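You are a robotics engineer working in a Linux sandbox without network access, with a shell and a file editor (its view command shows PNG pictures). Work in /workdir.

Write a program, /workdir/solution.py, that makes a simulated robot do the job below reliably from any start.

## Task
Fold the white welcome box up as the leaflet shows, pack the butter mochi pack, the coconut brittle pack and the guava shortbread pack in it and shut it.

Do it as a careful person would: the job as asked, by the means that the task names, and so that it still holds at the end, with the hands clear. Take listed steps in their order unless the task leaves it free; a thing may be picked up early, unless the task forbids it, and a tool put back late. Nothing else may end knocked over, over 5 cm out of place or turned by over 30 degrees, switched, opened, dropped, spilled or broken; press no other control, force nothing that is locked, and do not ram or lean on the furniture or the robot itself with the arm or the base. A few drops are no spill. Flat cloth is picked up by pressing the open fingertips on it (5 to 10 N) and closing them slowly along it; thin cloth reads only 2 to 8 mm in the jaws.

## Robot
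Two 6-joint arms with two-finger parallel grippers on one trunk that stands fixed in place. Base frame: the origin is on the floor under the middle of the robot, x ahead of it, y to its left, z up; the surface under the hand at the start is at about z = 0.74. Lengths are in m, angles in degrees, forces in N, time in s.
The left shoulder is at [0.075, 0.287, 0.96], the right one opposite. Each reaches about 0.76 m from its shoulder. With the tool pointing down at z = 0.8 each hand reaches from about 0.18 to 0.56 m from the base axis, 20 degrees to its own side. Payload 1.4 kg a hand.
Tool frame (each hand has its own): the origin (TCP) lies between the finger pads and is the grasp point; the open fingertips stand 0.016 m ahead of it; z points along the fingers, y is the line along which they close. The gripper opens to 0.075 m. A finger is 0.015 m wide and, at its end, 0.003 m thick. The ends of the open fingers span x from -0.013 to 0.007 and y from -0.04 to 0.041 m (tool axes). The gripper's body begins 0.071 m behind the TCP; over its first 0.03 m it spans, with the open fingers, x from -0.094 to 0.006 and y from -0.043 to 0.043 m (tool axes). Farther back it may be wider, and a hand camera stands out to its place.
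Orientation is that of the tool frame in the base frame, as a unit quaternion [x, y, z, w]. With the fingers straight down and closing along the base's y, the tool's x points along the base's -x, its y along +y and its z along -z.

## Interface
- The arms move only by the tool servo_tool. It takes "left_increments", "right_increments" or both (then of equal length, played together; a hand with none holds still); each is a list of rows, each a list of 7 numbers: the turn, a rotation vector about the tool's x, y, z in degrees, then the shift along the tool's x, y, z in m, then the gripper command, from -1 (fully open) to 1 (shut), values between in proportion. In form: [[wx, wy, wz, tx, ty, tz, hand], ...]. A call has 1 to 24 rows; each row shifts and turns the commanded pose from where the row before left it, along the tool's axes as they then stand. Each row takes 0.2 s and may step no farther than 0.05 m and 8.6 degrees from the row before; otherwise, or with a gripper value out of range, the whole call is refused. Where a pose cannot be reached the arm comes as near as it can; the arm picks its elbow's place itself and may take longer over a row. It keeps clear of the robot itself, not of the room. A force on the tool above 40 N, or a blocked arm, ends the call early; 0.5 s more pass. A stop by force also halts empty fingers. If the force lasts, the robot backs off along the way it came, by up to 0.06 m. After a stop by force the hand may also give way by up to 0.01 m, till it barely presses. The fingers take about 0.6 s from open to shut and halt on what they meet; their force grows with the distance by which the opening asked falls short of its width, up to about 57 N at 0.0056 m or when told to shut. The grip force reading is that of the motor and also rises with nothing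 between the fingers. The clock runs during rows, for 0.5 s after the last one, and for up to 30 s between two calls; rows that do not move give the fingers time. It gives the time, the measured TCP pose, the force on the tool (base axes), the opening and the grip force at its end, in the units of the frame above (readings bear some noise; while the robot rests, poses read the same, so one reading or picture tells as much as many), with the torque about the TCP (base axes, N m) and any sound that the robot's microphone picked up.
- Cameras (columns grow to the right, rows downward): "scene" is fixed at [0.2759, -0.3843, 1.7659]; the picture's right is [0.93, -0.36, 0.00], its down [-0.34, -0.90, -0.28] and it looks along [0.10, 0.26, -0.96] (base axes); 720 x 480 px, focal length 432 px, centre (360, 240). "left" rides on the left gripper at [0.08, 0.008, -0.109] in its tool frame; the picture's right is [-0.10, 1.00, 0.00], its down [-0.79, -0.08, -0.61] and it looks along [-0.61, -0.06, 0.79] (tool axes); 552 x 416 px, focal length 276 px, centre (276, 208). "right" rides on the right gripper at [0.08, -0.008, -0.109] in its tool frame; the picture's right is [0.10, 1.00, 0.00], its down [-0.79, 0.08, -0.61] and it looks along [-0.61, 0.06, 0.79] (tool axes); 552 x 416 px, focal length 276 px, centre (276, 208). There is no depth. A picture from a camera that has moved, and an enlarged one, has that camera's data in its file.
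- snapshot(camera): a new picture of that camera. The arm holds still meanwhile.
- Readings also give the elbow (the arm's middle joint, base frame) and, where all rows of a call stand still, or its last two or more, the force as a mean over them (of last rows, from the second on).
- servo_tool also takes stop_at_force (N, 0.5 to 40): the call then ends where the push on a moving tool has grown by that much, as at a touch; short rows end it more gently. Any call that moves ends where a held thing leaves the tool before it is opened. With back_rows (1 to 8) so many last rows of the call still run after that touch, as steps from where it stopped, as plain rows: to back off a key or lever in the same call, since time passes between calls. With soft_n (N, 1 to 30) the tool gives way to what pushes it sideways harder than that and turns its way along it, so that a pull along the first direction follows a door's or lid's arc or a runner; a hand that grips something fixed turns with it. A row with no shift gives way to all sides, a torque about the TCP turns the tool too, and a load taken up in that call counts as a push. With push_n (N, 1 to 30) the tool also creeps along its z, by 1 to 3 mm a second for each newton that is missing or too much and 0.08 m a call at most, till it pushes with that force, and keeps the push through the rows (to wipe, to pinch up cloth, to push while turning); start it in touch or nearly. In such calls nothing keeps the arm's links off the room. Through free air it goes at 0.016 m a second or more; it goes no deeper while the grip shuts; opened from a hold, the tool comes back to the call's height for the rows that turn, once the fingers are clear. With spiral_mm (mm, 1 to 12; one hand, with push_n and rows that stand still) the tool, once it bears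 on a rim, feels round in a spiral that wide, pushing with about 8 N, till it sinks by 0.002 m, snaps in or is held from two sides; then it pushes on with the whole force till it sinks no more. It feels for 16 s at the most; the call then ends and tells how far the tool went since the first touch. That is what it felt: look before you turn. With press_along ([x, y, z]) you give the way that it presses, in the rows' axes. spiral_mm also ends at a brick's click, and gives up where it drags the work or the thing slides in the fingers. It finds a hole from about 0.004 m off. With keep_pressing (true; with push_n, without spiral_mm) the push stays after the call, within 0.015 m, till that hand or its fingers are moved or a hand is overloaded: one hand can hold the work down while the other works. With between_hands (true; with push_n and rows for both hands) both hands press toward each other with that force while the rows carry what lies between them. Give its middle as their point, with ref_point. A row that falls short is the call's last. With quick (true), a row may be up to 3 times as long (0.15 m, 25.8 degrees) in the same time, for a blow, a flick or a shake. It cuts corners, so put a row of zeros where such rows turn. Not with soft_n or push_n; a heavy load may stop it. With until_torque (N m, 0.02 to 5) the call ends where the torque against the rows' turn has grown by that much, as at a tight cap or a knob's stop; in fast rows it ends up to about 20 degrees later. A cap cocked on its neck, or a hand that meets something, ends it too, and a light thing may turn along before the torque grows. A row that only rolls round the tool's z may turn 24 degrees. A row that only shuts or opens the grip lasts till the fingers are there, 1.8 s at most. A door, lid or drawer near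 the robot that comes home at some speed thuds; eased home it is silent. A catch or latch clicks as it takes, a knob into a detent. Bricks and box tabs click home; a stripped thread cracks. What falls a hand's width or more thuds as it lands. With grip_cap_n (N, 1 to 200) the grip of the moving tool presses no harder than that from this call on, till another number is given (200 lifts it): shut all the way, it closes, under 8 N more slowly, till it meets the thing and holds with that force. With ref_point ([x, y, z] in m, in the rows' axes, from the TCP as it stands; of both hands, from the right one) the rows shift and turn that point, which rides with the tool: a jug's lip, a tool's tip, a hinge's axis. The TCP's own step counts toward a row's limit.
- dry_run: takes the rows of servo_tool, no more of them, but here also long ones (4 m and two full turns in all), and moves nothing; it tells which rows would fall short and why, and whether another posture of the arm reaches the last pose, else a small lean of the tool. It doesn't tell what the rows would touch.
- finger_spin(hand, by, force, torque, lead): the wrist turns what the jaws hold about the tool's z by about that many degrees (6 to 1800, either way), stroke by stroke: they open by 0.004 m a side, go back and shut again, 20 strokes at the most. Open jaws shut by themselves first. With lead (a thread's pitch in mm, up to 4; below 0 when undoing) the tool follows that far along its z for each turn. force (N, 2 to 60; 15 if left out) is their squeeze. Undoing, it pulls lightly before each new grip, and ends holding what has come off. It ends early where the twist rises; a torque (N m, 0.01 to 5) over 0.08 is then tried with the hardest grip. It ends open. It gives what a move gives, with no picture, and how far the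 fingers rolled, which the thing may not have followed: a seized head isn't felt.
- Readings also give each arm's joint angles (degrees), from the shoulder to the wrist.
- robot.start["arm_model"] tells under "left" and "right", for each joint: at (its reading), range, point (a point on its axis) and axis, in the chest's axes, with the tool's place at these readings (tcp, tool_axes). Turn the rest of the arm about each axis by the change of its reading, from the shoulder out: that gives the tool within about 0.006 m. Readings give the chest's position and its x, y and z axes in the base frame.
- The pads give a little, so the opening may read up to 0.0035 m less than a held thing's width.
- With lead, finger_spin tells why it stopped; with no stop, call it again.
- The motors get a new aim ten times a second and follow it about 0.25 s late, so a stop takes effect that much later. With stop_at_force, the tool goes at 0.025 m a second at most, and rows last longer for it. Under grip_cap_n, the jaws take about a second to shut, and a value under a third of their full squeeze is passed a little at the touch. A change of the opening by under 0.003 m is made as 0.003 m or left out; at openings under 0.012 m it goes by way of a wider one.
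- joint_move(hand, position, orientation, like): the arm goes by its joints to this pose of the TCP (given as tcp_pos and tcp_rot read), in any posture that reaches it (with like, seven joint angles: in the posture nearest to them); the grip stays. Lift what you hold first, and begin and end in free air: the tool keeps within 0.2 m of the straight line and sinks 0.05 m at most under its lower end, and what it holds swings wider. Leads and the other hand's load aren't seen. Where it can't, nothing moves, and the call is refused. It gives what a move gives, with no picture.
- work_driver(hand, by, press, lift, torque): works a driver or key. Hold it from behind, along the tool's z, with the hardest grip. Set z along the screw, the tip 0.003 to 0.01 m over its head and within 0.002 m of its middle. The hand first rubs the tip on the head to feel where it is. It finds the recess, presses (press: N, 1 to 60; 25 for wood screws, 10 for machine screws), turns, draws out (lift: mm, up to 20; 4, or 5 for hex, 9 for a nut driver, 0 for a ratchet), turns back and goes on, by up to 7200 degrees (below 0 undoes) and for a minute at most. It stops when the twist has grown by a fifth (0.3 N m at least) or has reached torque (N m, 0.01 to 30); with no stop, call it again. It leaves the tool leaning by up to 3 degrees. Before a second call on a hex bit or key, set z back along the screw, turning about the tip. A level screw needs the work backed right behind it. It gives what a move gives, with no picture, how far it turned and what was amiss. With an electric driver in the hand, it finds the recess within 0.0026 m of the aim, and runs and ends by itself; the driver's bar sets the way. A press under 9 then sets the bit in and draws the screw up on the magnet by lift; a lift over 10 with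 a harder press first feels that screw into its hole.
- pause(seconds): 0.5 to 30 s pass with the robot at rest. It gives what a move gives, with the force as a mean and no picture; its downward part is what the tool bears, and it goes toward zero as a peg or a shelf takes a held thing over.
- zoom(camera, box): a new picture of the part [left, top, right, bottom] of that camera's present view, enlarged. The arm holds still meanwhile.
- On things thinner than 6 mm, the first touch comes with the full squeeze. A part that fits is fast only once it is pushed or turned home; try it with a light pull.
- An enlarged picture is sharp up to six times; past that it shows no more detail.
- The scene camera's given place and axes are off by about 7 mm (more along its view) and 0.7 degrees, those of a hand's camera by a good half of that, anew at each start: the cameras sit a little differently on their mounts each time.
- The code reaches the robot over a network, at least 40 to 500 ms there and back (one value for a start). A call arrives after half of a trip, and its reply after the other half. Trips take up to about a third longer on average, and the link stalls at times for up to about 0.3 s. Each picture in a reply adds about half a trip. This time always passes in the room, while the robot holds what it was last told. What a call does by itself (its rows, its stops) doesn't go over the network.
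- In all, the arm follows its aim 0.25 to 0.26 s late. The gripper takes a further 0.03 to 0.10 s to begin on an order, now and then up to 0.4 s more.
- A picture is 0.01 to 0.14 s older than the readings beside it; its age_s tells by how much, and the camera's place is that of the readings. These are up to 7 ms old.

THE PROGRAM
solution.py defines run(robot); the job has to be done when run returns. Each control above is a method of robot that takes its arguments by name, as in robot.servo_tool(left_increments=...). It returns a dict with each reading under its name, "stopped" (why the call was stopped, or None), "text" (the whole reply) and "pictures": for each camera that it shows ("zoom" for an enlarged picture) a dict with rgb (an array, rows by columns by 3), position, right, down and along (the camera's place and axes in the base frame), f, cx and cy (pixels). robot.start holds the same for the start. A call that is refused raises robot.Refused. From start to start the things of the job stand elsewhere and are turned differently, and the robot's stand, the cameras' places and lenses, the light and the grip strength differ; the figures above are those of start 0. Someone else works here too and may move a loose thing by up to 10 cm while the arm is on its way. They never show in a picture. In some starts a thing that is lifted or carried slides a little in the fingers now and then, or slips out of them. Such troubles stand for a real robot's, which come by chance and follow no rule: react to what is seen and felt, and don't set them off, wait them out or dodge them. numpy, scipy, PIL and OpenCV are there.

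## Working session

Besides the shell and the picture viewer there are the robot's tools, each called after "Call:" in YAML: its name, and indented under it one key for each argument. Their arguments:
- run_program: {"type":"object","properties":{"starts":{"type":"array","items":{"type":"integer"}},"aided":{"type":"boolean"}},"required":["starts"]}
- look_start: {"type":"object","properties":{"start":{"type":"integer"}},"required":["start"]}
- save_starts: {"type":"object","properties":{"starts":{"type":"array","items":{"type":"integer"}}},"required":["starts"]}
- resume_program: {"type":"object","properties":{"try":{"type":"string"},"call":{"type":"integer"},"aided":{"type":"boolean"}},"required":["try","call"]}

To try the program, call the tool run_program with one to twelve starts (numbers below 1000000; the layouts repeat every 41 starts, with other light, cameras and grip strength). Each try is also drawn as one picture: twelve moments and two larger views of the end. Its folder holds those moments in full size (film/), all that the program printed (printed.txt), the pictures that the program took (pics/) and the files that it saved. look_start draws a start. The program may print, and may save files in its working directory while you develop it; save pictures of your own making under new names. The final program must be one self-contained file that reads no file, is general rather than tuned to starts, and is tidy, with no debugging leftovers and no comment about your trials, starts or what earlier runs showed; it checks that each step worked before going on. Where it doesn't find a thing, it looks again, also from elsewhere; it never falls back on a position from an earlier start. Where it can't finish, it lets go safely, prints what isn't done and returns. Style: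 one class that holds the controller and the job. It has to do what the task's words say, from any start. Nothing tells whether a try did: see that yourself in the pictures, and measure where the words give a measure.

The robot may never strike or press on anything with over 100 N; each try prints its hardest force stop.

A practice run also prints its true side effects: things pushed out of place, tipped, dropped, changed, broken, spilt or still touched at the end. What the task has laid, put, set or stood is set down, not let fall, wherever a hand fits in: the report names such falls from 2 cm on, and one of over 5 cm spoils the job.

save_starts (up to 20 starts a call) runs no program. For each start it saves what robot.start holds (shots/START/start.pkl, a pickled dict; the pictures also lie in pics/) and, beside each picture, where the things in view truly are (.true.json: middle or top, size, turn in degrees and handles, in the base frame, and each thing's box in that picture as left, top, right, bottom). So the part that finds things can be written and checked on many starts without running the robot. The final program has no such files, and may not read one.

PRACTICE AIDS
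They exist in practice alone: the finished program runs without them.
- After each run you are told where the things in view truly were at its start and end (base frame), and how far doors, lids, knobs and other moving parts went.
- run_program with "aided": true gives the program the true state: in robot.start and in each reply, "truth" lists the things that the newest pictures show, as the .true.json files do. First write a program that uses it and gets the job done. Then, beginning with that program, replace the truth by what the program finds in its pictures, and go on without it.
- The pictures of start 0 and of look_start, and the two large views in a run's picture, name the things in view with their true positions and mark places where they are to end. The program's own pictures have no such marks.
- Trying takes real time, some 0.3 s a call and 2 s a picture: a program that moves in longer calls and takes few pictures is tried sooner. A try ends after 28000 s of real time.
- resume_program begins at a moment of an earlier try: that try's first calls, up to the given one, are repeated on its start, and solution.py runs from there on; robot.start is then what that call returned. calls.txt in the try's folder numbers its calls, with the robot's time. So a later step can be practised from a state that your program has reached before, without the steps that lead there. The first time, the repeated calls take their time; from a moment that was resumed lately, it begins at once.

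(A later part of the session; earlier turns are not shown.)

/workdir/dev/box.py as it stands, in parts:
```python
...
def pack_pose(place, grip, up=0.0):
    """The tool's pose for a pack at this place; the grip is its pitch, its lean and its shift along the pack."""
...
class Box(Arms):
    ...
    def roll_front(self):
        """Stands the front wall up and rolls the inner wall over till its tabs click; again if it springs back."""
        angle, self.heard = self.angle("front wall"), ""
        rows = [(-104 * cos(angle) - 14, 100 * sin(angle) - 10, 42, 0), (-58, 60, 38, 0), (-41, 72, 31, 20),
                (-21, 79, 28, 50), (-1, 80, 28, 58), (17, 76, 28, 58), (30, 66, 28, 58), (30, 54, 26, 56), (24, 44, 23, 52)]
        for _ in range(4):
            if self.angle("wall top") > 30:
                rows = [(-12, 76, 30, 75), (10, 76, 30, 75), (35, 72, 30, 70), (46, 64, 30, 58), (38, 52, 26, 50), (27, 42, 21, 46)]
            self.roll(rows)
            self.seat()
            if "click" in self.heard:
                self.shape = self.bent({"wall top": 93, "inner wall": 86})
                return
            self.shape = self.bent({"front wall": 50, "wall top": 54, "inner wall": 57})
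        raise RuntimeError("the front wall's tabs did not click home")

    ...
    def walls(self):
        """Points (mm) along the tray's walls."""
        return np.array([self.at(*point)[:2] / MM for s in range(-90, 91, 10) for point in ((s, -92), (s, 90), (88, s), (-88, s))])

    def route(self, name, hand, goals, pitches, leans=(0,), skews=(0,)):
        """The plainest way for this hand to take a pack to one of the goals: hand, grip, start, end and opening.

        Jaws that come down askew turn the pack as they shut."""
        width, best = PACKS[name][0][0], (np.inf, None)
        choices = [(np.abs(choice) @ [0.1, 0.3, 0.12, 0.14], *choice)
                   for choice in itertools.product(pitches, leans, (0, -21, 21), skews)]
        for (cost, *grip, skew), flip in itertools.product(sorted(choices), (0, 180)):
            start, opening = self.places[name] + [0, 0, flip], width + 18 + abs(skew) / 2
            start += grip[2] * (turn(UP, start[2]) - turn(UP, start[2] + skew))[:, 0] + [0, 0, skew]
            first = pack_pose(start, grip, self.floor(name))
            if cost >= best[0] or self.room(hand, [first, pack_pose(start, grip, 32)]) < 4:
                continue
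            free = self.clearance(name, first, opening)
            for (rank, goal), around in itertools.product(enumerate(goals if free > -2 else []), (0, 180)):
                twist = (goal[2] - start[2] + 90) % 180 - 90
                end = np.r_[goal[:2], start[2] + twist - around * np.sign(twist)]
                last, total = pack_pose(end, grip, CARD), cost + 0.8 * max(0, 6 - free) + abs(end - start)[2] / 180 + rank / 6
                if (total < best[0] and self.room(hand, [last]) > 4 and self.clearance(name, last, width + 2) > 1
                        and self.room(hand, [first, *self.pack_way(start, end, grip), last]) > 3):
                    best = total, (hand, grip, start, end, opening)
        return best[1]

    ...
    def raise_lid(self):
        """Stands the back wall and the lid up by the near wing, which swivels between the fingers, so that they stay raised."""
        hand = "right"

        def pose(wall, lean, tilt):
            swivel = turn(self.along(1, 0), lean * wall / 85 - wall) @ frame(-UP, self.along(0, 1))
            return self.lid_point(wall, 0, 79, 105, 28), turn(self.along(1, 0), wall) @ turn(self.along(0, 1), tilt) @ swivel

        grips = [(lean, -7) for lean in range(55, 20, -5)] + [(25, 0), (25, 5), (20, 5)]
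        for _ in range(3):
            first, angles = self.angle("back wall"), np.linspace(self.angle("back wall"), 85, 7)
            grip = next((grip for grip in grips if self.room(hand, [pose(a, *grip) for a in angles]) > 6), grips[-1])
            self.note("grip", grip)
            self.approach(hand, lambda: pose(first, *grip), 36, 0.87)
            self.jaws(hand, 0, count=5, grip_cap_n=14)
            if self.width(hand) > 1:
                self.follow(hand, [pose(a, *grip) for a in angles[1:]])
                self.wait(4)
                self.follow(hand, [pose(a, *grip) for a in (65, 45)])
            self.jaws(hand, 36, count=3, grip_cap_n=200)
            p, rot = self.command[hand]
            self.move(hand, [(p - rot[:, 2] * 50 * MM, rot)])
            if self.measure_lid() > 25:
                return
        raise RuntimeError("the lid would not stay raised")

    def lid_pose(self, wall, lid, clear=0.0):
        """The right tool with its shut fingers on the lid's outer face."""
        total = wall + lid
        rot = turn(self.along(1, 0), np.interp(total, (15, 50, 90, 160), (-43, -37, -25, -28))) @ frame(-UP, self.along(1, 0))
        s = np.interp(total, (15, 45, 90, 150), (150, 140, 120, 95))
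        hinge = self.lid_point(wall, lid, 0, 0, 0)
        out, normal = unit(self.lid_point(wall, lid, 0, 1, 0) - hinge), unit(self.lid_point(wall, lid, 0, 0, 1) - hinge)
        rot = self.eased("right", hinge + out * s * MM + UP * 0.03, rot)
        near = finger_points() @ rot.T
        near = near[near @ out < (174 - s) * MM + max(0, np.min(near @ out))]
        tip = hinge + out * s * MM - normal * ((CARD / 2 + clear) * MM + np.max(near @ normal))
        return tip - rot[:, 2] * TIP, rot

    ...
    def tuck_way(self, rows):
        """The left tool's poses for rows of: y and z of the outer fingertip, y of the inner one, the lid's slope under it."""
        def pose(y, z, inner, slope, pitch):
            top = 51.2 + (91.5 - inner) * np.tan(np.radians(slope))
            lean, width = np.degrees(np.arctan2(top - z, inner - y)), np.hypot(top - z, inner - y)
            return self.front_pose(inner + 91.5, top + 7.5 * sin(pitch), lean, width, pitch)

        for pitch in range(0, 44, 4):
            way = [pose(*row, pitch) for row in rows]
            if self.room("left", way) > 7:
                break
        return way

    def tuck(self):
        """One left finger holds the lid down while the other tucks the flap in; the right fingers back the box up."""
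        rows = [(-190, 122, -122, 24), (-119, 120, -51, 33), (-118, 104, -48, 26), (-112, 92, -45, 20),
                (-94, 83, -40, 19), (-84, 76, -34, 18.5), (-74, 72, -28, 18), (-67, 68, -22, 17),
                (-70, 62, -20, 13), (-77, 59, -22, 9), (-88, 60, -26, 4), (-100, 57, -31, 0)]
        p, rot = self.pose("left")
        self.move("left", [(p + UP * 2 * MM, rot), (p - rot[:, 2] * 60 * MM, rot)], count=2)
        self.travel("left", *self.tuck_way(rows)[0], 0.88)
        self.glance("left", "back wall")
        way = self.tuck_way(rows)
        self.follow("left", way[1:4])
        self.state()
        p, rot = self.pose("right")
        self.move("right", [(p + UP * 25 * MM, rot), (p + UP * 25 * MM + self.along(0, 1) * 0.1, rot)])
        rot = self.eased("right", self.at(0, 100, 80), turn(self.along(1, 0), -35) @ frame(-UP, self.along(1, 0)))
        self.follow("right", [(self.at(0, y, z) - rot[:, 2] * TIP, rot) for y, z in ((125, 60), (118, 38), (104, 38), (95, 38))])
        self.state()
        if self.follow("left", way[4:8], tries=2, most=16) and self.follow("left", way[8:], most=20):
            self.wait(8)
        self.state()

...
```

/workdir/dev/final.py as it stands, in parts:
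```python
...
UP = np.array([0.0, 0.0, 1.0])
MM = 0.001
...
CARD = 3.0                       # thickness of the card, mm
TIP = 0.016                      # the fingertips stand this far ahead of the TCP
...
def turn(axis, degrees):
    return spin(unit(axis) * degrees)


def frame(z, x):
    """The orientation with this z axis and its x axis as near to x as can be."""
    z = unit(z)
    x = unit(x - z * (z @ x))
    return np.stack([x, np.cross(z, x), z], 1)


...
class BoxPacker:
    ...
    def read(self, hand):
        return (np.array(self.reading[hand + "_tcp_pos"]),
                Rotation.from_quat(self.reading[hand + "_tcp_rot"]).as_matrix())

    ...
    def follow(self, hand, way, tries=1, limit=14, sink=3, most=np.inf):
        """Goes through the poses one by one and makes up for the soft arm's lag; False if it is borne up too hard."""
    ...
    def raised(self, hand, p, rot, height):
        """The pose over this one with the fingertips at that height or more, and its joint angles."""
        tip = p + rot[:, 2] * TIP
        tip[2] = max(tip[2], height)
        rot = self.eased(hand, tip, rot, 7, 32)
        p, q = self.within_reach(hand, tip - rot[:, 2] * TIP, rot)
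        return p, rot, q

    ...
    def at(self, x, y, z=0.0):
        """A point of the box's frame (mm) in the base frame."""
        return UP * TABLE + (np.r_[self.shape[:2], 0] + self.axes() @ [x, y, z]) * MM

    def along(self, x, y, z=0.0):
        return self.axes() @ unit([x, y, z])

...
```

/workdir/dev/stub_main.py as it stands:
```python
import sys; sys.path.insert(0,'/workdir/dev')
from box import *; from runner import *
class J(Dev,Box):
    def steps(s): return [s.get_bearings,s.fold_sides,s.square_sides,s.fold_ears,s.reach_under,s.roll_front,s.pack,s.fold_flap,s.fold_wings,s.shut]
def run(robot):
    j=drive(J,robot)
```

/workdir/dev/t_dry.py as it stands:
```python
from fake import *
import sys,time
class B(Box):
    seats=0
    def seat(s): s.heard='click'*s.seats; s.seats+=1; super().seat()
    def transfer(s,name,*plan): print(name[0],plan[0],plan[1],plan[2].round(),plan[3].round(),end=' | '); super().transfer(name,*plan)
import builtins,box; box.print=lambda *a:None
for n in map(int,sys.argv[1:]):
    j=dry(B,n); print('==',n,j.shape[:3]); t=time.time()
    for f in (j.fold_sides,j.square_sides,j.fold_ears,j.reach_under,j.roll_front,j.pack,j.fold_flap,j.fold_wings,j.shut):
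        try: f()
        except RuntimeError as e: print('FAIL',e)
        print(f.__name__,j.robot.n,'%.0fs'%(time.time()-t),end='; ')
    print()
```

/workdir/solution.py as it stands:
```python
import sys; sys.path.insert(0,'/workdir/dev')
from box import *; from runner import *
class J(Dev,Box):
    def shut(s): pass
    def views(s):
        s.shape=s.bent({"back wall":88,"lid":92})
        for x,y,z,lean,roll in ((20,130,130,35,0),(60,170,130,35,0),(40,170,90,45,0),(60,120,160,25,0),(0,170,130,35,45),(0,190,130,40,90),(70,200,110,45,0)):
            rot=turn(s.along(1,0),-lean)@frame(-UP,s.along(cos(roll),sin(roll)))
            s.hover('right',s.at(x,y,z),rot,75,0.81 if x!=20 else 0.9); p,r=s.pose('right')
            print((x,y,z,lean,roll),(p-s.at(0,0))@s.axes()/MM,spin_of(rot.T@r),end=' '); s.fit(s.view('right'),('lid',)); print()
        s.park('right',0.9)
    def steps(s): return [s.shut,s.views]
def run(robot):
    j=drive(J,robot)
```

```bash
cd /workdir/dev; python - <<'EOF'
s=open('box.py').read()
def rep(a,b):
    global s
    assert s.count(a)==1,a
    s=s.replace(a,b)
rep('''(46, 64, 30, 58), (38, 52, 26, 50), (27, 42, 21, 46)]''','''(46, 64, 30, 58), (38, 52, 26, 50),
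                        (27, 42, 21, 46)]''')
rep('''        return np.array([self.at(*point)[:2] / MM for s in range(-90, 91, 10) for point in ((s, -92), (s, 90), (88, s), (-88, s))])''',
'''        return np.array([self.at(*point)[:2] / MM for s in range(-90, 91, 10)
                         for point in ((s, -92), (s, 90), (88, s), (-88, s))])''')
rep('''                last, total = pack_pose(end, grip, CARD), cost + 0.8 * max(0, 6 - free) + abs(end - start)[2] / 180 + rank / 6
''','''                last = pack_pose(end, grip, CARD)
                total = cost + 0.8 * max(0, 6 - free) + abs(end - start)[2] / 180 + rank / 6
''')
rep('''"""Stands the back wall and the lid up by the near wing, which swivels between the fingers, so that they stay raised."""''',
'''"""Stands the back wall and the lid up by the near wing, which swivels in the fingers, till they stay raised."""''')
rep('''        rot = turn(self.along(1, 0), np.interp(total, (15, 50, 90, 160), (-43, -37, -25, -28))) @ frame(-UP, self.along(1, 0))
''','''        lean = np.interp(total, (15, 50, 90, 160), (-43, -37, -25, -28))
        rot = turn(self.along(1, 0), lean) @ frame(-UP, self.along(1, 0))
''')
rep('''"""The left tool's poses for rows of: y and z of the outer fingertip, y of the inner one, the lid's slope under it."""''',
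'''"""The left tool's poses for rows of: the outer fingertip's y and z, the inner one's y, and the lid's slope."""''')
rep('''        self.follow("right", [(self.at(0, y, z) - rot[:, 2] * TIP, rot) for y, z in ((125, 60), (118, 38), (104, 38), (95, 38))])''',
'''        behind = (125, 60), (118, 38), (104, 38), (95, 38)
        self.follow("right", [(self.at(0, y, z) - rot[:, 2] * TIP, rot) for y, z in behind])''')
open('box.py','w').write(s)
EOF
python build.py; sed -i 's/def measure(s,hand,spots,ranges,\*a):\n        import/&/' fake.py; timeout 300 python t_dry.py 7 2>&1 | cut -c1-400 | tail -8; cp stub_main.py ../solution.py; head -c 600 ../runs/107_start47/calls.txt
```

```text
1649 lines; long: []
== 7 [ 433. -182.  203.]
fold_sides 131 3s; square_sides 203 4s; fold_ears 283 6s; reach_under 304 6s; roll_front 431 7s; b left [0, 0, 0] [389. 157. 175.] [380. -32. 180.] | b right [0, 0, 0] [380. -32. 180.] [ 425. -147.  180.] | c left [12, 0, 0] [534. 199. 175.] [430. -32. 180.] | c right [0, 0, 0] [430. -32. 180.] [ 425. -198.  180.] | g left [24, 0, 0] [563.  99. 195.] [430. -32. 180.] | g right [0, 0, 0] [430. -32.
1 3.8 s servo_tool
2 8.1 s servo_tool
3 8.4 s zoom
4 14.6 s servo_tool
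5 14.9 s snapshot
6 20.7 s servo_tool
7 26.1 s servo_tool
8 26.5 s snapshot
9 30.6 s servo_tool
10 30.9 s snapshot
11 35.5 s servo_tool
12 35.8 s snapshot
13 41.1 s servo_tool
14 41.4 s snapshot
15 49.0 s servo_tool
16 49.3 s snapshot
17 54.1 s servo_tool
18 54.4 s snapshot
19 60.1 s servo_tool
20 60.4 s snapshot
21 67.9 s servo_tool
22 68.9 s servo_tool
23 74.6 s servo_tool
24 75.8 s servo_tool
25 76.2 s snapshot
26 81.3 s servo_tool
27 81.6 s snapshot
28 87.9 s servo_tool
29 88.2 s snapshot
30 95.6 s servo_tool
31 95.9 s 
```

Call:
run_program:
  starts: [20,21,22,23,24,25,26,27,28,29,30,48]
  aided: true

```text
start 20: the program ran to its end; ended at 1926 s after 1207 calls; force stops 0; side effects: none; picture: runs/110_start20/film.png
truly, at the start (base frame, m): white welcome box middle [0.484, -0.152, 0.741], turned 175.0 degrees; butter mochi pack middle [0.387, 0.193, 0.751], turned -122.0 degrees; white welcome box inside top [0.484, -0.154, 0.743], turned 175.0 degrees; coconut brittle pack middle [0.597, 0.21, 0.749], turned -13.0 degrees; guava shortbread pack middle [0.512, 0.181, 0.75], turned -169.0 degrees; white welcome box right side middle [0.374, -0.142, 0.741], turned to 0.0 degrees (shut 90.0, open 0.0); white welcome box right front ear middle [0.385, -0.025, 0.741], turned to -0.0 degrees (shut 90.0, open 0.0); white welcome box right back ear middle [0.363, -0.256, 0.741], turned to 0.0 degrees (shut 90.0, open 0.0); white welcome box inner wall middle [0.5, 0.017, 0.741], turned to 0.0 degrees (shut 90.0, open 0.0); white welcome box front wall middle [0.495, -0.037, 0.741], turned to -0.0 degrees (shut 90.0, open 0.0); white welcome box back wall middle [0.473, -0.267, 0.741], turned to -0.0 degrees (shut 90.0, open 0.0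); white welcome box wall top middle [0.498, -0.01, 0.741], turned to -0.0 degrees (shut 90.0, open 0.0); white welcome box right lid wing middle [0.362, -0.371, 0.741], turned to 0.0 degrees (shut 90.0, open 0.0); white welcome box left side middle [0.594, -0.163, 0.741], turned to 0.0 degrees (shut 90.0, open 0.0); white welcome box lid middle [0.463, -0.377, 0.741], turned to 0.0 degrees (shut 90.0, open 0.0); white welcome box left front ear middle [0.605, -0.046, 0.741], turned to -0.0 degrees (shut 90.0, open 0.0)
truly, at the end (base frame, m): white welcome box middle [0.441, -0.066, 0.741], turned -176.0 degrees; butter mochi pack middle [0.437, -0.027, 0.754], turned -86.0 degrees; white welcome box inside top [0.441, -0.068, 0.743], turned -176.0 degrees; coconut brittle pack middle [0.44, -0.07, 0.752], turned 94.0 degrees; guava shortbread pack middle [0.441, -0.117, 0.753], turned -87.0 degrees; white welcome box right back ear middle [0.388, -0.159, 0.765], turned to 89.6 degrees (shut 90.0, open 0.0); white welcome box back wall middle [0.447, -0.159, 0.766], turned to 87.5 degrees (shut 90.0, open 0.0); red syrup bottle middle [0.56, -0.565, 0.803], turned -94.0 degrees; white welcome box right lid wing middle [0.36, -0.077, 0.768], turned to 92.0 degrees (shut 90.0, open 0.0); white welcome box right side middle [0.355, -0.072, 0.766], turned to 90.3 degrees (shut 90.0, open 0.0); white welcome box left back ear middle [0.506, -0.15, 0.765], turned to 89.5 degrees (shut 90.0, open 0.0); blue syrup bottle middle [0.56, -0.647, 0.803], turned -87.0 degrees; white welcome box lid middle [0.441, -0.073, 0.787], turned to 94.4 degrees (shut 90.0, open 0.0)
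truly, parts that move: white welcome box right side turns from 90 (shut) to 0 (open) degrees: 0 at the start, 0 to 160.2 on the way, 90.3 at the end; white welcome box right front ear turns from 90 (shut) to 0 (open) degrees: -0 at the start, -76.3 to 154.2 on the way, 89.6 at the end; white welcome box right back ear turns from 90 (shut) to 0 (open) degrees: 0 at the start, -76.3 to 159.8 on the way, 89.6 at the end; white welcome box inner wall turns from 90 (shut) to 0 (open) degrees: 0 at the start, 0 to 109.7 on the way, 86.2 at the end; white welcome box front wall turns from 90 (shut) to 0 (open) degrees: -0 at the start, -0 to 90.8 on the way, 89.4 at the end; white welcome box back wall turns from 90 (shut) to 0 (open) degrees: -0 at the start, -0.6 to 90.5 on the way, 87.5 at the end; white welcome box wall top turns from 90 (shut) to 0 (open) degrees: -0 at the start, -0 to 98.3 on the way, 93 at the end; white welcome box right lid wing turns from 90 (shut) to 0 (open) degrees: 0 at the start, 0 to 160.9 on the way, 92 at the end
get_bearings@41 fold_sides@288 square_sides@394 fold_ears@503 reach_under@530 roll_front@604 pack@750 fold_flap@856 fold_wings@1087 shut@1207
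 [1207] t1926 [0.441, -0.066] -176.0  bw=88 fw=89 iw=86 lbe=90 lfe=90 llw=96 ls=90 l=94 lf=85 rbe=90 rfe=90 rlw=92 rs=90 wt=93

start 21: the program ran to its end; ended at 1852 s after 1238 calls; force stops 0; side effects: none; picture: runs/110_start21/film.png
truly, at the start (base frame, m): white welcome box middle [0.527, -0.195, 0.741], turned 147.0 degrees; butter mochi pack middle [0.412, 0.106, 0.751], turned 120.0 degrees; white welcome box inside top [0.526, -0.197, 0.743], turned 147.0 degrees; coconut brittle pack middle [0.661, 0.133, 0.749], turned -173.0 degrees; guava shortbread pack middle [0.554, 0.091, 0.75], turned -95.0 degrees; white welcome box right back ear middle [0.372, -0.232, 0.742], turned to 0.0 degrees (shut 90.0, open 0.0); white welcome box right side middle [0.434, -0.135, 0.741], turned to 0.0 degrees (shut 90.0, open 0.0); white welcome box back wall middle [0.464, -0.293, 0.742], turned to 0.0 degrees (shut 90.0, open 0.0); white welcome box right lid wing middle [0.318, -0.334, 0.741], turned to 0.0 degrees (shut 90.0, open 0.0); white welcome box right front ear middle [0.498, -0.037, 0.741], turned to -0.0 degrees (shut 90.0, open 0.0); white welcome box lid middle [0.404, -0.386, 0.741], turned to -0.0 degrees (shut 90.0, open 0.0); white welcome box front wall middle [0.59, -0.098, 0.741], turned to 0.0 degrees (shut 90.0, open 0.0); white welcome box wall top middle [0.604, -0.075, 0.741], turned to 0.0 degrees (shut 90.0, open 0.0); white welcome box left back ear middle [0.557, -0.352, 0.741], turned to 0.0 degrees (shut 90.0, open 0.0); white welcome box left side middle [0.62, -0.255, 0.741], turned to -0.0 degrees (shut 90.0, open 0.0); white welcome box inner wall middle [0.619, -0.052, 0.741], turned to 0.0 degrees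 (shut 90.0, open 0.0)
truly, at the end (base frame, m): white welcome box middle [0.434, -0.079, 0.741], turned 176.0 degrees; butter mochi pack middle [0.442, -0.037, 0.754], turned 84.0 degrees; white welcome box inside top [0.434, -0.08, 0.743], turned 176.0 degrees; coconut brittle pack middle [0.439, -0.081, 0.752], turned -94.0 degrees; guava shortbread pack middle [0.434, -0.13, 0.753], turned -93.0 degrees; white welcome box right back ear middle [0.369, -0.163, 0.765], turned to 89.5 degrees (shut 90.0, open 0.0); white welcome box back wall middle [0.428, -0.171, 0.766], turned to 87.5 degrees (shut 90.0, open 0.0); white welcome box left back ear middle [0.487, -0.171, 0.765], turned to 89.4 degrees (shut 90.0, open 0.0); white welcome box right lid wing middle [0.355, -0.077, 0.77], turned to 97.6 degrees (shut 90.0, open 0.0); white welcome box right side middle [0.349, -0.072, 0.766], turned to 91.6 degrees (shut 90.0, open 0.0); white welcome box lid middle [0.434, -0.086, 0.788], turned to 93.4 degrees (shut 90.0, open 0.0); red syrup bottle middle [0.61, -0.615, 0.803], turned -94.0 degrees
truly, parts that move: white welcome box right back ear turns from 90 (shut) to 0 (open) degrees: 0 at the start, -73.7 to 159.7 on the way, 89.5 at the end; white welcome box right side turns from 90 (shut) to 0 (open) degrees: 0 at the start, 0 to 159.4 on the way, 91.6 at the end; white welcome box back wall turns from 90 (shut) to 0 (open) degrees: 0 at the start, -0.5 to 90.5 on the way, 87.5 at the end; white welcome box right lid wing turns from 90 (shut) to 0 (open) degrees: 0 at the start, 0 to 167.9 on the way, 97.6 at the end; white welcome box right front ear turns from 90 (shut) to 0 (open) degrees: -0 at the start, -73.8 to 157 on the way, 89.6 at the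 end; white welcome box lid turns from 90 (shut) to 0 (open) degrees: -0 at the start, -2.1 to 93.4 on the way, 93.4 at the end; white welcome box front wall turns from 90 (shut) to 0 (open) degrees: 0 at the start, 0 to 90.7 on the way, 89.4 at the end; white welcome box wall top turns from 90 (shut) to 0 (open) degrees: 0 at the start, 0 to 98.4 on the way, 92.4 at the end
get_bearings@39 fold_sides@301 square_sides@406 fold_ears@511 reach_under@538 roll_front@612 pack@744 fold_flap@818 fold_wings@1146 shut@1238
 [1238] t1852 [0.434, -0.079] 176.0  bw=88 fw=89 iw=87 lbe=89 lfe=90 llw=98 ls=90 l=93 lf=86 rbe=90 rfe=90 rlw=98 rs=92 wt=92

start 22: the program ran to its end; ended at 2064 s after 1247 calls; force stops 2, the hardest at 43 N; side effects: none; picture: runs/110_start22/film.png
truly, at the start (base frame, m): white welcome box middle [0.369, -0.179, 0.741], turned 158.0 degrees; butter mochi pack middle [0.285, 0.102, 0.751], turned 82.0 degrees; white welcome box inside top [0.368, -0.18, 0.743], turned 158.0 degrees; coconut brittle pack middle [0.504, 0.176, 0.749], turned -98.0 degrees; guava shortbread pack middle [0.516, 0.092, 0.75], turned -87.0 degrees; white welcome box right side middle [0.267, -0.136, 0.741], turned to 0.0 degrees (shut 90.0, open 0.0); white welcome box front wall middle [0.413, -0.072, 0.741], turned to -0.0 degrees (shut 90.0, open 0.0); white welcome box left side middle [0.471, -0.221, 0.741], turned to 0.0 degrees (shut 90.0, open 0.0); white welcome box back wall middle [0.325, -0.286, 0.741], turned to -0.0 degrees (shut 90.0, open 0.0); white welcome box wall top middle [0.424, -0.046, 0.741], turned to -0.0 degrees (shut 90.0, open 0.0); white welcome box right front ear middle [0.312, -0.028, 0.741], turned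 to -0.0 degrees (shut 90.0, open 0.0); white welcome box right back ear middle [0.223, -0.243, 0.741], turned to 0.0 degrees (shut 90.0, open 0.0); white welcome box left front ear middle [0.516, -0.112, 0.741], turned to -0.0 degrees (shut 90.0, open 0.0); white welcome box inner wall middle [0.434, -0.021, 0.741], turned to 0.0 degrees (shut 90.0, open 0.0); white welcome box left back ear middle [0.427, -0.327, 0.741], turned to 0.0 degrees (shut 90.0, open 0.0); white welcome box lid middle [0.283, -0.388, 0.741], turned to 0.0 degrees (shut 90.0, open 0.0)
truly, at the end (base frame, m): white welcome box middle [0.441, -0.083, 0.741], turned 177.0 degrees; butter mochi pack middle [0.453, -0.04, 0.754], turned 86.0 degrees; white welcome box inside top [0.441, -0.085, 0.743], turned 177.0 degrees; coconut brittle pack middle [0.448, -0.083, 0.752], turned -94.0 degrees; guava shortbread pack middle [0.441, -0.133, 0.753], turned -93.0 degrees; white welcome box right back ear middle [0.377, -0.168, 0.765], turned to 89.5 degrees (shut 90.0, open 0.0); red syrup bottle middle [0.51, -0.615, 0.803], turned -94.0 degrees; white welcome box back wall middle [0.435, -0.175, 0.766], turned to 87.5 degrees (shut 90.0, open 0.0); white welcome box left back ear middle [0.495, -0.175, 0.765], turned to 89.5 degrees (shut 90.0, open 0.0); white welcome box right lid wing middle [0.36, -0.082, 0.769], turned to 95.6 degrees (shut 90.0, open 0.0); white welcome box right side middle [0.355, -0.078, 0.766], turned to 91.6 degrees (shut 90.0, open 0.0); white welcome box lid middle [0.44, -0.09, 0.787], turned to 93.9 degrees (shut 90.0, open 0.0)
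truly, parts that move: white welcome box right side turns from 90 (shut) to 0 (open) degrees: 0 at the start, 0 to 157.7 on the way, 91.6 at the end; white welcome box front wall turns from 90 (shut) to 0 (open) degrees: -0 at the start, -0 to 91 on the way, 89.4 at the end; white welcome box left side turns from 90 (shut) to 0 (open) degrees: 0 at the start, 0 to 161.1 on the way, 90.6 at the end; white welcome box back wall turns from 90 (shut) to 0 (open) degrees: -0 at the start, -0.1 to 90.6 on the way, 87.5 at the end; white welcome box wall top turns from 90 (shut) to 0 (open) degrees: -0 at the start, -0 to 98.4 on the way, 92.6 at the end; white welcome box right front ear turns from 90 (shut) to 0 (open) degrees: -0 at the start, -68.3 to 158 on the way, 89.6 at the end; white welcome box right back ear turns from 90 (shut) to 0 (open) degrees: 0 at the start, -68.3 to 155 on the way, 89.5 at the end; white welcome box left front ear turns from 90 (shut) to 0 (open) degrees: -0 at the start, -78.9 to 162.6 on the way, 89.6 at the end
get_bearings@50 fold_sides@316 square_sides@427 fold_ears@531 reach_under@558 roll_front@634 pack@770 fold_flap@847 fold_wings@1154 shut@1247
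 [1247] t2064 [0.441, -0.083] 177.0  bw=88 fw=89 iw=86 lbe=90 lfe=90 llw=91 ls=91 l=94 lf=86 rbe=90 rfe=90 rlw=96 rs=92 wt=93

start 23: the program ran to its end; ended at 2052 s after 1354 calls; force stops 3, the hardest at 52 N; side effects: none; picture: runs/110_start23/film.png
truly, at the start (base frame, m): white welcome box middle [0.451, -0.177, 0.741], turned 161.0 degrees; butter mochi pack middle [0.471, 0.194, 0.751], turned -88.0 degrees; white welcome box inside top [0.451, -0.179, 0.743], turned 161.0 degrees; coconut brittle pack middle [0.605, 0.181, 0.749], turned 66.0 degrees; guava shortbread pack middle [0.415, 0.12, 0.75], turned -81.0 degrees; white welcome box right side middle [0.347, -0.141, 0.741], turned to 0.0 degrees (shut 90.0, open 0.0); white welcome box right front ear middle [0.386, -0.03, 0.741], turned to -0.0 degrees (shut 90.0, open 0.0); white welcome box right back ear middle [0.309, -0.249, 0.741], turned to 0.0 degrees (shut 90.0, open 0.0); white welcome box front wall middle [0.49, -0.068, 0.741], turned to -0.0 degrees (shut 90.0, open 0.0); white welcome box back wall middle [0.413, -0.287, 0.741], turned to -0.0 degrees (shut 90.0, open 0.0); white welcome box wall top middle [0.499, -0.042, 0.741], turned to -0.0 degrees (shut 90.0, open 0.0); white welcome box inner wall middle [0.508, -0.017, 0.741], turned to -0.0 degrees (shut 90.0, open 0.0); white welcome box right lid wing middle [0.28, -0.36, 0.741], turned to 0.0 degrees (shut 90.0, open 0.0); white welcome box left side middle [0.555, -0.214, 0.741], turned to 0.0 degrees (shut 90.0, open 0.0); white welcome box lid middle [0.376, -0.391, 0.741], turned to 0.0 degrees (shut 90.0, open 0.0); white welcome box left front ear middle [0.594, -0.103, 0.741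], turned to -0.0 degrees (shut 90.0, open 0.0)
truly, at the end (base frame, m): white welcome box middle [0.43, -0.087, 0.741], turned 178.0 degrees; butter mochi pack middle [0.437, -0.044, 0.754], turned -92.0 degrees; white welcome box inside top [0.43, -0.088, 0.743], turned 178.0 degrees; coconut brittle pack middle [0.436, -0.088, 0.752], turned 87.0 degrees; guava shortbread pack middle [0.431, -0.137, 0.753], turned -90.0 degrees; white welcome box right back ear middle [0.369, -0.173, 0.765], turned to 89.5 degrees (shut 90.0, open 0.0); white welcome box back wall middle [0.427, -0.179, 0.766], turned to 87.5 degrees (shut 90.0, open 0.0); white welcome box left back ear middle [0.487, -0.177, 0.765], turned to 89.4 degrees (shut 90.0, open 0.0); white welcome box right lid wing middle [0.348, -0.089, 0.768], turned to 91.4 degrees (shut 90.0, open 0.0); white welcome box right side middle [0.344, -0.084, 0.766], turned to 91.6 degrees (shut 90.0, open 0.0); white welcome box lid middle [0.43, -0.094, 0.787], turned to 94.4 degrees (shut 90.0, open 0.0)
truly, parts that move: white welcome box right side turns from 90 (shut) to 0 (open) degrees: 0 at the start, 0 to 160.5 on the way, 91.6 at the end; white welcome box right front ear turns from 90 (shut) to 0 (open) degrees: -0 at the start, -77.6 to 153.3 on the way, 89.6 at the end; white welcome box right back ear turns from 90 (shut) to 0 (open) degrees: 0 at the start, -77.5 to 163.4 on the way, 89.5 at the end; white welcome box front wall turns from 90 (shut) to 0 (open) degrees: -0 at the start, -0 to 90.9 on the way, 89.4 at the end; white welcome box back wall turns from 90 (shut) to 0 (open) degrees: -0 at the start, -0.2 to 90.6 on the way, 87.5 at the end; white welcome box wall top turns from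 90 (shut) to 0 (open) degrees: -0 at the start, -0 to 97.8 on the way, 92.7 at the end; white welcome box inner wall turns from 90 (shut) to 0 (open) degrees: -0 at the start, -0 to 109.5 on the way, 86.5 at the end; white welcome box right lid wing turns from 90 (shut) to 0 (open) degrees: 0 at the start, 0 to 163.6 on the way, 91.4 at the end
get_bearings@42 fold_sides@403 square_sides@506 fold_ears@616 reach_under@643 roll_front@731 pack@863 fold_flap@939 fold_wings@1262 shut@1354
 [1354] t2052 [0.43, -0.087] 178.0  bw=88 fw=89 iw=86 lbe=89 lfe=90 llw=94 ls=90 l=94 lf=85 rbe=90 rfe=90 rlw=91 rs=92 wt=93

start 24: the program ran to its end; ended at 2365 s after 1190 calls; force stops 0; side effects: none; picture: runs/110_start24/film.png
truly, at the start (base frame, m): white welcome box middle [0.502, -0.215, 0.741], turned 168.0 degrees; butter mochi pack middle [0.416, 0.062, 0.751], turned -46.0 degrees; white welcome box inside top [0.501, -0.216, 0.743], turned 168.0 degrees; coconut brittle pack middle [0.562, 0.119, 0.749], turned -114.0 degrees; guava shortbread pack middle [0.578, 0.027, 0.75], turned -97.0 degrees; white welcome box right side middle [0.393, -0.192, 0.741], turned to 0.0 degrees (shut 90.0, open 0.0); white welcome box right back ear middle [0.37, -0.305, 0.741], turned to 0.0 degrees (shut 90.0, open 0.0); white welcome box right front ear middle [0.417, -0.077, 0.741], turned to -0.0 degrees (shut 90.0, open 0.0); white welcome box back wall middle [0.478, -0.328, 0.741], turned to -0.0 degrees (shut 90.0, open 0.0); white welcome box right lid wing middle [0.357, -0.419, 0.741], turned to 0.0 degrees (shut 90.0, open 0.0); white welcome box front wall middle [0.525, -0.101, 0.741], turned to -0.0 degrees (shut 90.0, open 0.0);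 white welcome box wall top middle [0.53, -0.074, 0.741], turned to -0.0 degrees (shut 90.0, open 0.0); white welcome box inner wall middle [0.536, -0.048, 0.741], turned to 0.0 degrees (shut 90.0, open 0.0); white welcome box lid middle [0.456, -0.436, 0.741], turned to 0.0 degrees (shut 90.0, open 0.0); white welcome box left side middle [0.61, -0.237, 0.741], turned to 0.0 degrees (shut 90.0, open 0.0); white welcome box left back ear middle [0.587, -0.35, 0.741], turned to 0.0 degrees (shut 90.0, open 0.0)
truly, at the end (base frame, m): white welcome box middle [0.451, -0.085, 0.741], turned -178.0 degrees; butter mochi pack middle [0.448, -0.043, 0.754], turned -88.0 degrees; white welcome box inside top [0.451, -0.087, 0.743], turned -178.0 degrees; coconut brittle pack middle [0.449, -0.088, 0.752], turned -87.0 degrees; guava shortbread pack middle [0.452, -0.136, 0.753], turned -87.0 degrees; white welcome box right back ear middle [0.394, -0.176, 0.765], turned to 89.4 degrees (shut 90.0, open 0.0); white welcome box back wall middle [0.454, -0.178, 0.766], turned to 87.5 degrees (shut 90.0, open 0.0); white welcome box right lid wing middle [0.371, -0.092, 0.768], turned to 96.3 degrees (shut 90.0, open 0.0); white welcome box right side middle [0.365, -0.088, 0.766], turned to 90.5 degrees (shut 90.0, open 0.0); white welcome box left back ear middle [0.513, -0.172, 0.765], turned to 89.4 degrees (shut 90.0, open 0.0); white welcome box lid middle [0.451, -0.092, 0.787], turned to 94.2 degrees (shut 90.0, open 0.0)
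truly, parts that move: white welcome box right side turns from 90 (shut) to 0 (open) degrees: 0 at the start, 0 to 160.3 on the way, 90.5 at the end; white welcome box right back ear turns from 90 (shut) to 0 (open) degrees: 0 at the start, -76.7 to 159.5 on the way, 89.4 at the end; white welcome box right front ear turns from 90 (shut) to 0 (open) degrees: -0 at the start, -76.7 to 154.5 on the way, 89.6 at the end; white welcome box back wall turns from 90 (shut) to 0 (open) degrees: -0 at the start, -0.3 to 90.6 on the way, 87.5 at the end; white welcome box right lid wing turns from 90 (shut) to 0 (open) degrees: 0 at the start, 0 to 167.1 on the way, 96.3 at the end; white welcome box front wall turns from 90 (shut) to 0 (open) degrees: -0 at the start, -0 to 91 on the way, 89.4 at the end; white welcome box wall top turns from 90 (shut) to 0 (open) degrees: -0 at the start, -0 to 97.6 on the way, 92.8 at the end; white welcome box inner wall turns from 90 (shut) to 0 (open) degrees: 0 at the start, 0 to 109.3 on the way, 86.3 at the end
get_bearings@41 fold_sides@318 square_sides@425 fold_ears@533 reach_under@560 roll_front@636 pack@791 fold_flap@863 fold_wings@1097 shut@1190
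 [1190] t2365 [0.451, -0.085] -178.0  bw=88 fw=89 iw=86 lbe=89 lfe=90 llw=96 ls=90 l=94 lf=86 rbe=89 rfe=90 rlw=96 rs=90 wt=93

start 25: the program ran to its end; ended at 2134 s after 1321 calls; force stops 0; side effects: none; picture: runs/110_start25/film.png
truly, at the start (base frame, m): white welcome box middle [0.407, -0.158, 0.741], turned 168.0 degrees; butter mochi pack middle [0.466, 0.178, 0.751], turned 77.0 degrees; white welcome box inside top [0.407, -0.16, 0.743], turned 168.0 degrees; coconut brittle pack middle [0.356, 0.09, 0.749], turned -106.0 degrees; guava shortbread pack middle [0.542, 0.084, 0.75], turned -90.0 degrees; white welcome box right side middle [0.299, -0.136, 0.741], turned to 0.0 degrees (shut 90.0, open 0.0); white welcome box right front ear middle [0.323, -0.021, 0.741], turned to -0.0 degrees (shut 90.0, open 0.0); white welcome box front wall middle [0.431, -0.045, 0.741], turned to -0.0 degrees (shut 90.0, open 0.0); white welcome box wall top middle [0.437, -0.018, 0.741], turned to -0.0 degrees (shut 90.0, open 0.0); white welcome box right back ear middle [0.276, -0.249, 0.741], turned to 0.0 degrees (shut 90.0, open 0.0); white welcome box inner wall middle [0.442, 0.008, 0.741], turned to 0.0 degrees (shut 90.0, open 0.0); white welcome box back wall middle [0.384, -0.272, 0.741], turned to -0.0 degrees (shut 90.0, open 0.0); white welcome box left side middle [0.516, -0.181, 0.741], turned to 0.0 degrees (shut 90.0, open 0.0); white welcome box left front ear middle [0.54, -0.066, 0.741], turned to -0.0 degrees (shut 90.0, open 0.0); white welcome box left back ear middle [0.492, -0.294, 0.741], turned to 0.0 degrees (shut 90.0, open 0.0); white welcome box right lid wing middle [0.262, -0.362, 0.741], turned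 to 0.0 degrees (shut 90.0, open 0.0)
truly, at the end (base frame, m): white welcome box middle [0.451, -0.071, 0.741], turned -176.0 degrees; butter mochi pack middle [0.443, -0.028, 0.754], turned 94.0 degrees; coconut brittle pack middle [0.449, -0.07, 0.752], turned -86.0 degrees; guava shortbread pack middle [0.452, -0.118, 0.753], turned -86.0 degrees; white welcome box right back ear middle [0.398, -0.164, 0.765], turned to 89.4 degrees (shut 90.0, open 0.0); white welcome box back wall middle [0.458, -0.163, 0.766], turned to 87.4 degrees (shut 90.0, open 0.0); red syrup bottle middle [0.56, -0.615, 0.803], turned -94.0 degrees; white welcome box right lid wing middle [0.371, -0.081, 0.77], turned to 95.1 degrees (shut 90.0, open 0.0); white welcome box right side middle [0.364, -0.077, 0.766], turned to 90.0 degrees (shut 90.0, open 0.0); white welcome box left back ear middle [0.516, -0.155, 0.765], turned to 89.4 degrees (shut 90.0, open 0.0); white welcome box lid middle [0.451, -0.078, 0.788], turned to 93.2 degrees (shut 90.0, open 0.0); blue syrup bottle middle [0.56, -0.697, 0.803], turned -87.0 degrees
truly, parts that move: white welcome box right side turns from 90 (shut) to 0 (open) degrees: 0 at the start, 0 to 160.7 on the way, 90 at the end; white welcome box right front ear turns from 90 (shut) to 0 (open) degrees: -0 at the start, -78.1 to 154.4 on the way, 89.6 at the end; white welcome box front wall turns from 90 (shut) to 0 (open) degrees: -0 at the start, -0 to 90.7 on the way, 89.4 at the end; white welcome box wall top turns from 90 (shut) to 0 (open) degrees: -0 at the start, -0 to 97.7 on the way, 93.7 at the end; white welcome box right back ear turns from 90 (shut) to 0 (open) degrees: 0 at the start, -78 to 159.4 on the way, 89.4 at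 the end; white welcome box inner wall turns from 90 (shut) to 0 (open) degrees: 0 at the start, 0 to 109.8 on the way, 85.4 at the end; white welcome box back wall turns from 90 (shut) to 0 (open) degrees: -0 at the start, -0.6 to 90.6 on the way, 87.4 at the end; white welcome box left side turns from 90 (shut) to 0 (open) degrees: 0 at the start, 0 to 160.9 on the way, 90.5 at the end
get_bearings@43 fold_sides@382 square_sides@488 fold_ears@596 reach_under@625 roll_front@700 pack@827 fold_flap@902 fold_wings@1229 shut@1321
 [1321] t2134 [0.451, -0.071] -176.0  bw=87 fw=89 iw=85 lbe=89 lfe=90 llw=97 ls=90 l=93 lf=86 rbe=89 rfe=90 rlw=95 rs=90 wt=94

start 26: the program ran to its end; ended at 1812 s after 1149 calls; force stops 0; side effects: none; picture: runs/110_start26/film.png
truly, at the start (base frame, m): white welcome box middle [0.384, -0.206, 0.741], turned 177.0 degrees; butter mochi pack middle [0.341, 0.132, 0.751], turned -82.0 degrees; white welcome box inside top [0.384, -0.208, 0.743], turned 177.0 degrees; coconut brittle pack middle [0.498, 0.125, 0.749], turned 100.0 degrees; guava shortbread pack middle [0.467, 0.043, 0.75], turned -92.0 degrees; white welcome box right front ear middle [0.28, -0.082, 0.741], turned to -0.0 degrees (shut 90.0, open 0.0); white welcome box front wall middle [0.39, -0.09, 0.741], turned to -0.0 degrees (shut 90.0, open 0.0); white welcome box right side middle [0.273, -0.199, 0.741], turned to 0.0 degrees (shut 90.0, open 0.0); white welcome box wall top middle [0.392, -0.063, 0.741], turned to -0.0 degrees (shut 90.0, open 0.0); white welcome box inner wall middle [0.394, -0.036, 0.741], turned to 0.0 degrees (shut 90.0, open 0.0); white welcome box left front ear middle [0.501, -0.095, 0.741], turned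 to -0.0 degrees (shut 90.0, open 0.0); white welcome box right back ear middle [0.267, -0.315, 0.741], turned to 0.0 degrees (shut 90.0, open 0.0); white welcome box left side middle [0.494, -0.212, 0.741], turned to 0.0 degrees (shut 90.0, open 0.0); white welcome box back wall middle [0.377, -0.321, 0.741], turned to -0.0 degrees (shut 90.0, open 0.0); white welcome box left back ear middle [0.487, -0.327, 0.741], turned to 0.0 degrees (shut 90.0, open 0.0); white welcome box right lid wing middle [0.27, -0.429, 0.741], turned to 0.0 degrees (shut 90.0, open 0.0)
truly, at the end (base frame, m): white welcome box middle [0.435, -0.084, 0.741], turned -180.0 degrees; butter mochi pack middle [0.435, -0.039, 0.754], turned -90.0 degrees; white welcome box inside top [0.436, -0.085, 0.743], turned -180.0 degrees; coconut brittle pack middle [0.433, -0.086, 0.752], turned 89.0 degrees; guava shortbread pack middle [0.434, -0.134, 0.753], turned -89.0 degrees; white welcome box right back ear middle [0.376, -0.172, 0.766], turned to 89.4 degrees (shut 90.0, open 0.0); white welcome box back wall middle [0.436, -0.176, 0.766], turned to 87.3 degrees (shut 90.0, open 0.0); red syrup bottle middle [0.51, -0.665, 0.803], turned -94.0 degrees; white welcome box right lid wing middle [0.356, -0.088, 0.772], turned to 96.3 degrees (shut 90.0, open 0.0); white welcome box right side middle [0.349, -0.084, 0.766], turned to 89.5 degrees (shut 90.0, open 0.0); white welcome box left back ear middle [0.495, -0.172, 0.765], turned to 89.4 degrees (shut 90.0, open 0.0); white welcome box lid middle [0.436, -0.091, 0.791], turned to 91.8 degrees (shut 90.0, open 0.0)
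truly, parts that move: white welcome box right front ear turns from 90 (shut) to 0 (open) degrees: -0 at the start, -75.2 to 153.9 on the way, 89.6 at the end; white welcome box front wall turns from 90 (shut) to 0 (open) degrees: -0 at the start, -0.3 to 90.9 on the way, 89.4 at the end; white welcome box right side turns from 90 (shut) to 0 (open) degrees: 0 at the start, 0 to 159.8 on the way, 89.5 at the end; white welcome box wall top turns from 90 (shut) to 0 (open) degrees: -0 at the start, -0 to 98.3 on the way, 92.5 at the end; white welcome box inner wall turns from 90 (shut) to 0 (open) degrees: 0 at the start, 0 to 110.1 on the way, 86.6 at the end; white welcome box left front ear turns from 90 (shut) to 0 (open) degrees: -0 at the start, -77.3 to 160.2 on the way, 89.6 at the end; white welcome box right back ear turns from 90 (shut) to 0 (open) degrees: 0 at the start, -75.1 to 159 on the way, 89.4 at the end; white welcome box left side turns from 90 (shut) to 0 (open) degrees: 0 at the start, 0 to 160.5 on the way, 90.5 at the end
get_bearings@46 fold_sides@277 square_sides@387 fold_ears@496 reach_under@523 roll_front@599 pack@709 fold_flap@785 fold_wings@1057 shut@1149
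 [1149] t1812 [0.435, -0.084] -180.0  bw=87 fw=89 iw=87 lbe=89 lfe=90 llw=96 ls=90 l=92 lf=88 rbe=89 rfe=90 rlw=96 rs=90 wt=92

start 27: the program ran to its end; ended at 2225 s after 1320 calls; force stops 2, the hardest at 46 N; side effects: none; picture: runs/110_start27/film.png
truly, at the start (base frame, m): white welcome box middle [0.449, -0.288, 0.741], turned 152.0 degrees; butter mochi pack middle [0.354, 0.005, 0.751], turned 140.0 degrees; white welcome box inside top [0.449, -0.29, 0.743], turned 152.0 degrees; coconut brittle pack middle [0.578, 0.085, 0.749], turned -103.0 degrees; guava shortbread pack middle [0.529, 0.008, 0.75], turned -89.0 degrees; white welcome box right side middle [0.351, -0.237, 0.741], turned to 0.0 degrees (shut 90.0, open 0.0); white welcome box right back ear middle [0.298, -0.34, 0.741], turned to 0.0 degrees (shut 90.0, open 0.0); white welcome box right front ear middle [0.406, -0.133, 0.741], turned to -0.0 degrees (shut 90.0, open 0.0); white welcome box back wall middle [0.396, -0.391, 0.741], turned to -0.0 degrees (shut 90.0, open 0.0); white welcome box front wall middle [0.503, -0.186, 0.741], turned to -0.0 degrees (shut 90.0, open 0.0); white welcome box right lid wing middle [0.254, -0.445, 0.741], turned to 0.0 degrees (shut 90.0, open 0.0); white welcome box wall top middle [0.516, -0.161, 0.741], turned to -0.0 degrees (shut 90.0, open 0.0); white welcome box inner wall middle [0.528, -0.137, 0.741], turned to 0.0 degrees (shut 90.0, open 0.0); white welcome box lid middle [0.345, -0.489, 0.741], turned to 0.0 degrees (shut 90.0, open 0.0); white welcome box left side middle [0.548, -0.339, 0.741], turned to 0.0 degrees (shut 90.0, open 0.0); white welcome box left back ear middle [0.494, -0.442, 0.741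], turned to 0.0 degrees (shut 90.0, open 0.0)
truly, at the end (base frame, m): white welcome box middle [0.449, -0.161, 0.741], turned 175.0 degrees; butter mochi pack middle [0.451, -0.116, 0.754], turned 84.0 degrees; white welcome box inside top [0.449, -0.163, 0.743], turned 175.0 degrees; coconut brittle pack middle [0.447, -0.16, 0.752], turned -95.0 degrees; guava shortbread pack middle [0.443, -0.211, 0.753], turned -95.0 degrees; white welcome box right back ear middle [0.383, -0.244, 0.765], turned to 89.5 degrees (shut 90.0, open 0.0); white welcome box back wall middle [0.442, -0.253, 0.766], turned to 87.4 degrees (shut 90.0, open 0.0); white welcome box right lid wing middle [0.369, -0.158, 0.771], turned to 95.2 degrees (shut 90.0, open 0.0); white welcome box right side middle [0.364, -0.154, 0.766], turned to 91.6 degrees (shut 90.0, open 0.0); white welcome box lid middle [0.449, -0.168, 0.789], turned to 92.6 degrees (shut 90.0, open 0.0); white welcome box left lid wing middle [0.528, -0.171, 0.771], turned to 98.9 degrees (shut 90.0, open 0.0); white welcome box left side middle [0.535, -0.168, 0.766], turned to 90.6 degrees (shut 90.0, open 0.0); white welcome box right front ear middle [0.4, -0.068, 0.765], turned to 89.6 degrees (shut 90.0, open 0.0); white welcome box wall top middle [0.457, -0.073, 0.789], turned to 93.5 degrees (shut 90.0, open 0.0); white welcome box lid flap middle [0.456, -0.081, 0.77], turned to 86.9 degrees (shut 90.0, open 0.0); white welcome box inner wall middle [0.456, -0.077, 0.765], turned to 85.7 degrees (shut 90.0, open 0.0)
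truly, parts that move: white welcome box right side turns from 90 (shut) to 0 (open) degrees: 0 at the start, 0 to 160.3 on the way, 91.6 at the end; white welcome box right back ear turns from 90 (shut) to 0 (open) degrees: 0 at the start, -76.8 to 156.1 on the way, 89.5 at the end; white welcome box right front ear turns from 90 (shut) to 0 (open) degrees: -0 at the start, -76.8 to 156.7 on the way, 89.6 at the end; white welcome box back wall turns from 90 (shut) to 0 (open) degrees: -0 at the start, -0.8 to 90.5 on the way, 87.4 at the end; white welcome box front wall turns from 90 (shut) to 0 (open) degrees: -0 at the start, -0 to 90.6 on the way, 89.4 at the end; white welcome box right lid wing turns from 90 (shut) to 0 (open) degrees: 0 at the start, 0 to 163.9 on the way, 95.2 at the end; white welcome box wall top turns from 90 (shut) to 0 (open) degrees: -0 at the start, -0.1 to 98.4 on the way, 93.5 at the end; white welcome box inner wall turns from 90 (shut) to 0 (open) degrees: 0 at the start, 0 to 109.7 on the way, 85.7 at the end
get_bearings@38 fold_sides@361 square_sides@474 fold_ears@574 reach_under@602 roll_front@756 pack@875 fold_flap@947 fold_wings@1226 shut@1320
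 [1320] t2225 [0.449, -0.161] 175.0  bw=87 fw=89 iw=86 lbe=89 lfe=90 llw=99 ls=91 l=93 lf=87 rbe=90 rfe=90 rlw=95 rs=92 wt=94

start 28: the program ran to its end; ended at 2592 s after 1375 calls; force stops 1, the hardest at 44 N; side effects: none; picture: runs/110_start28/film.png
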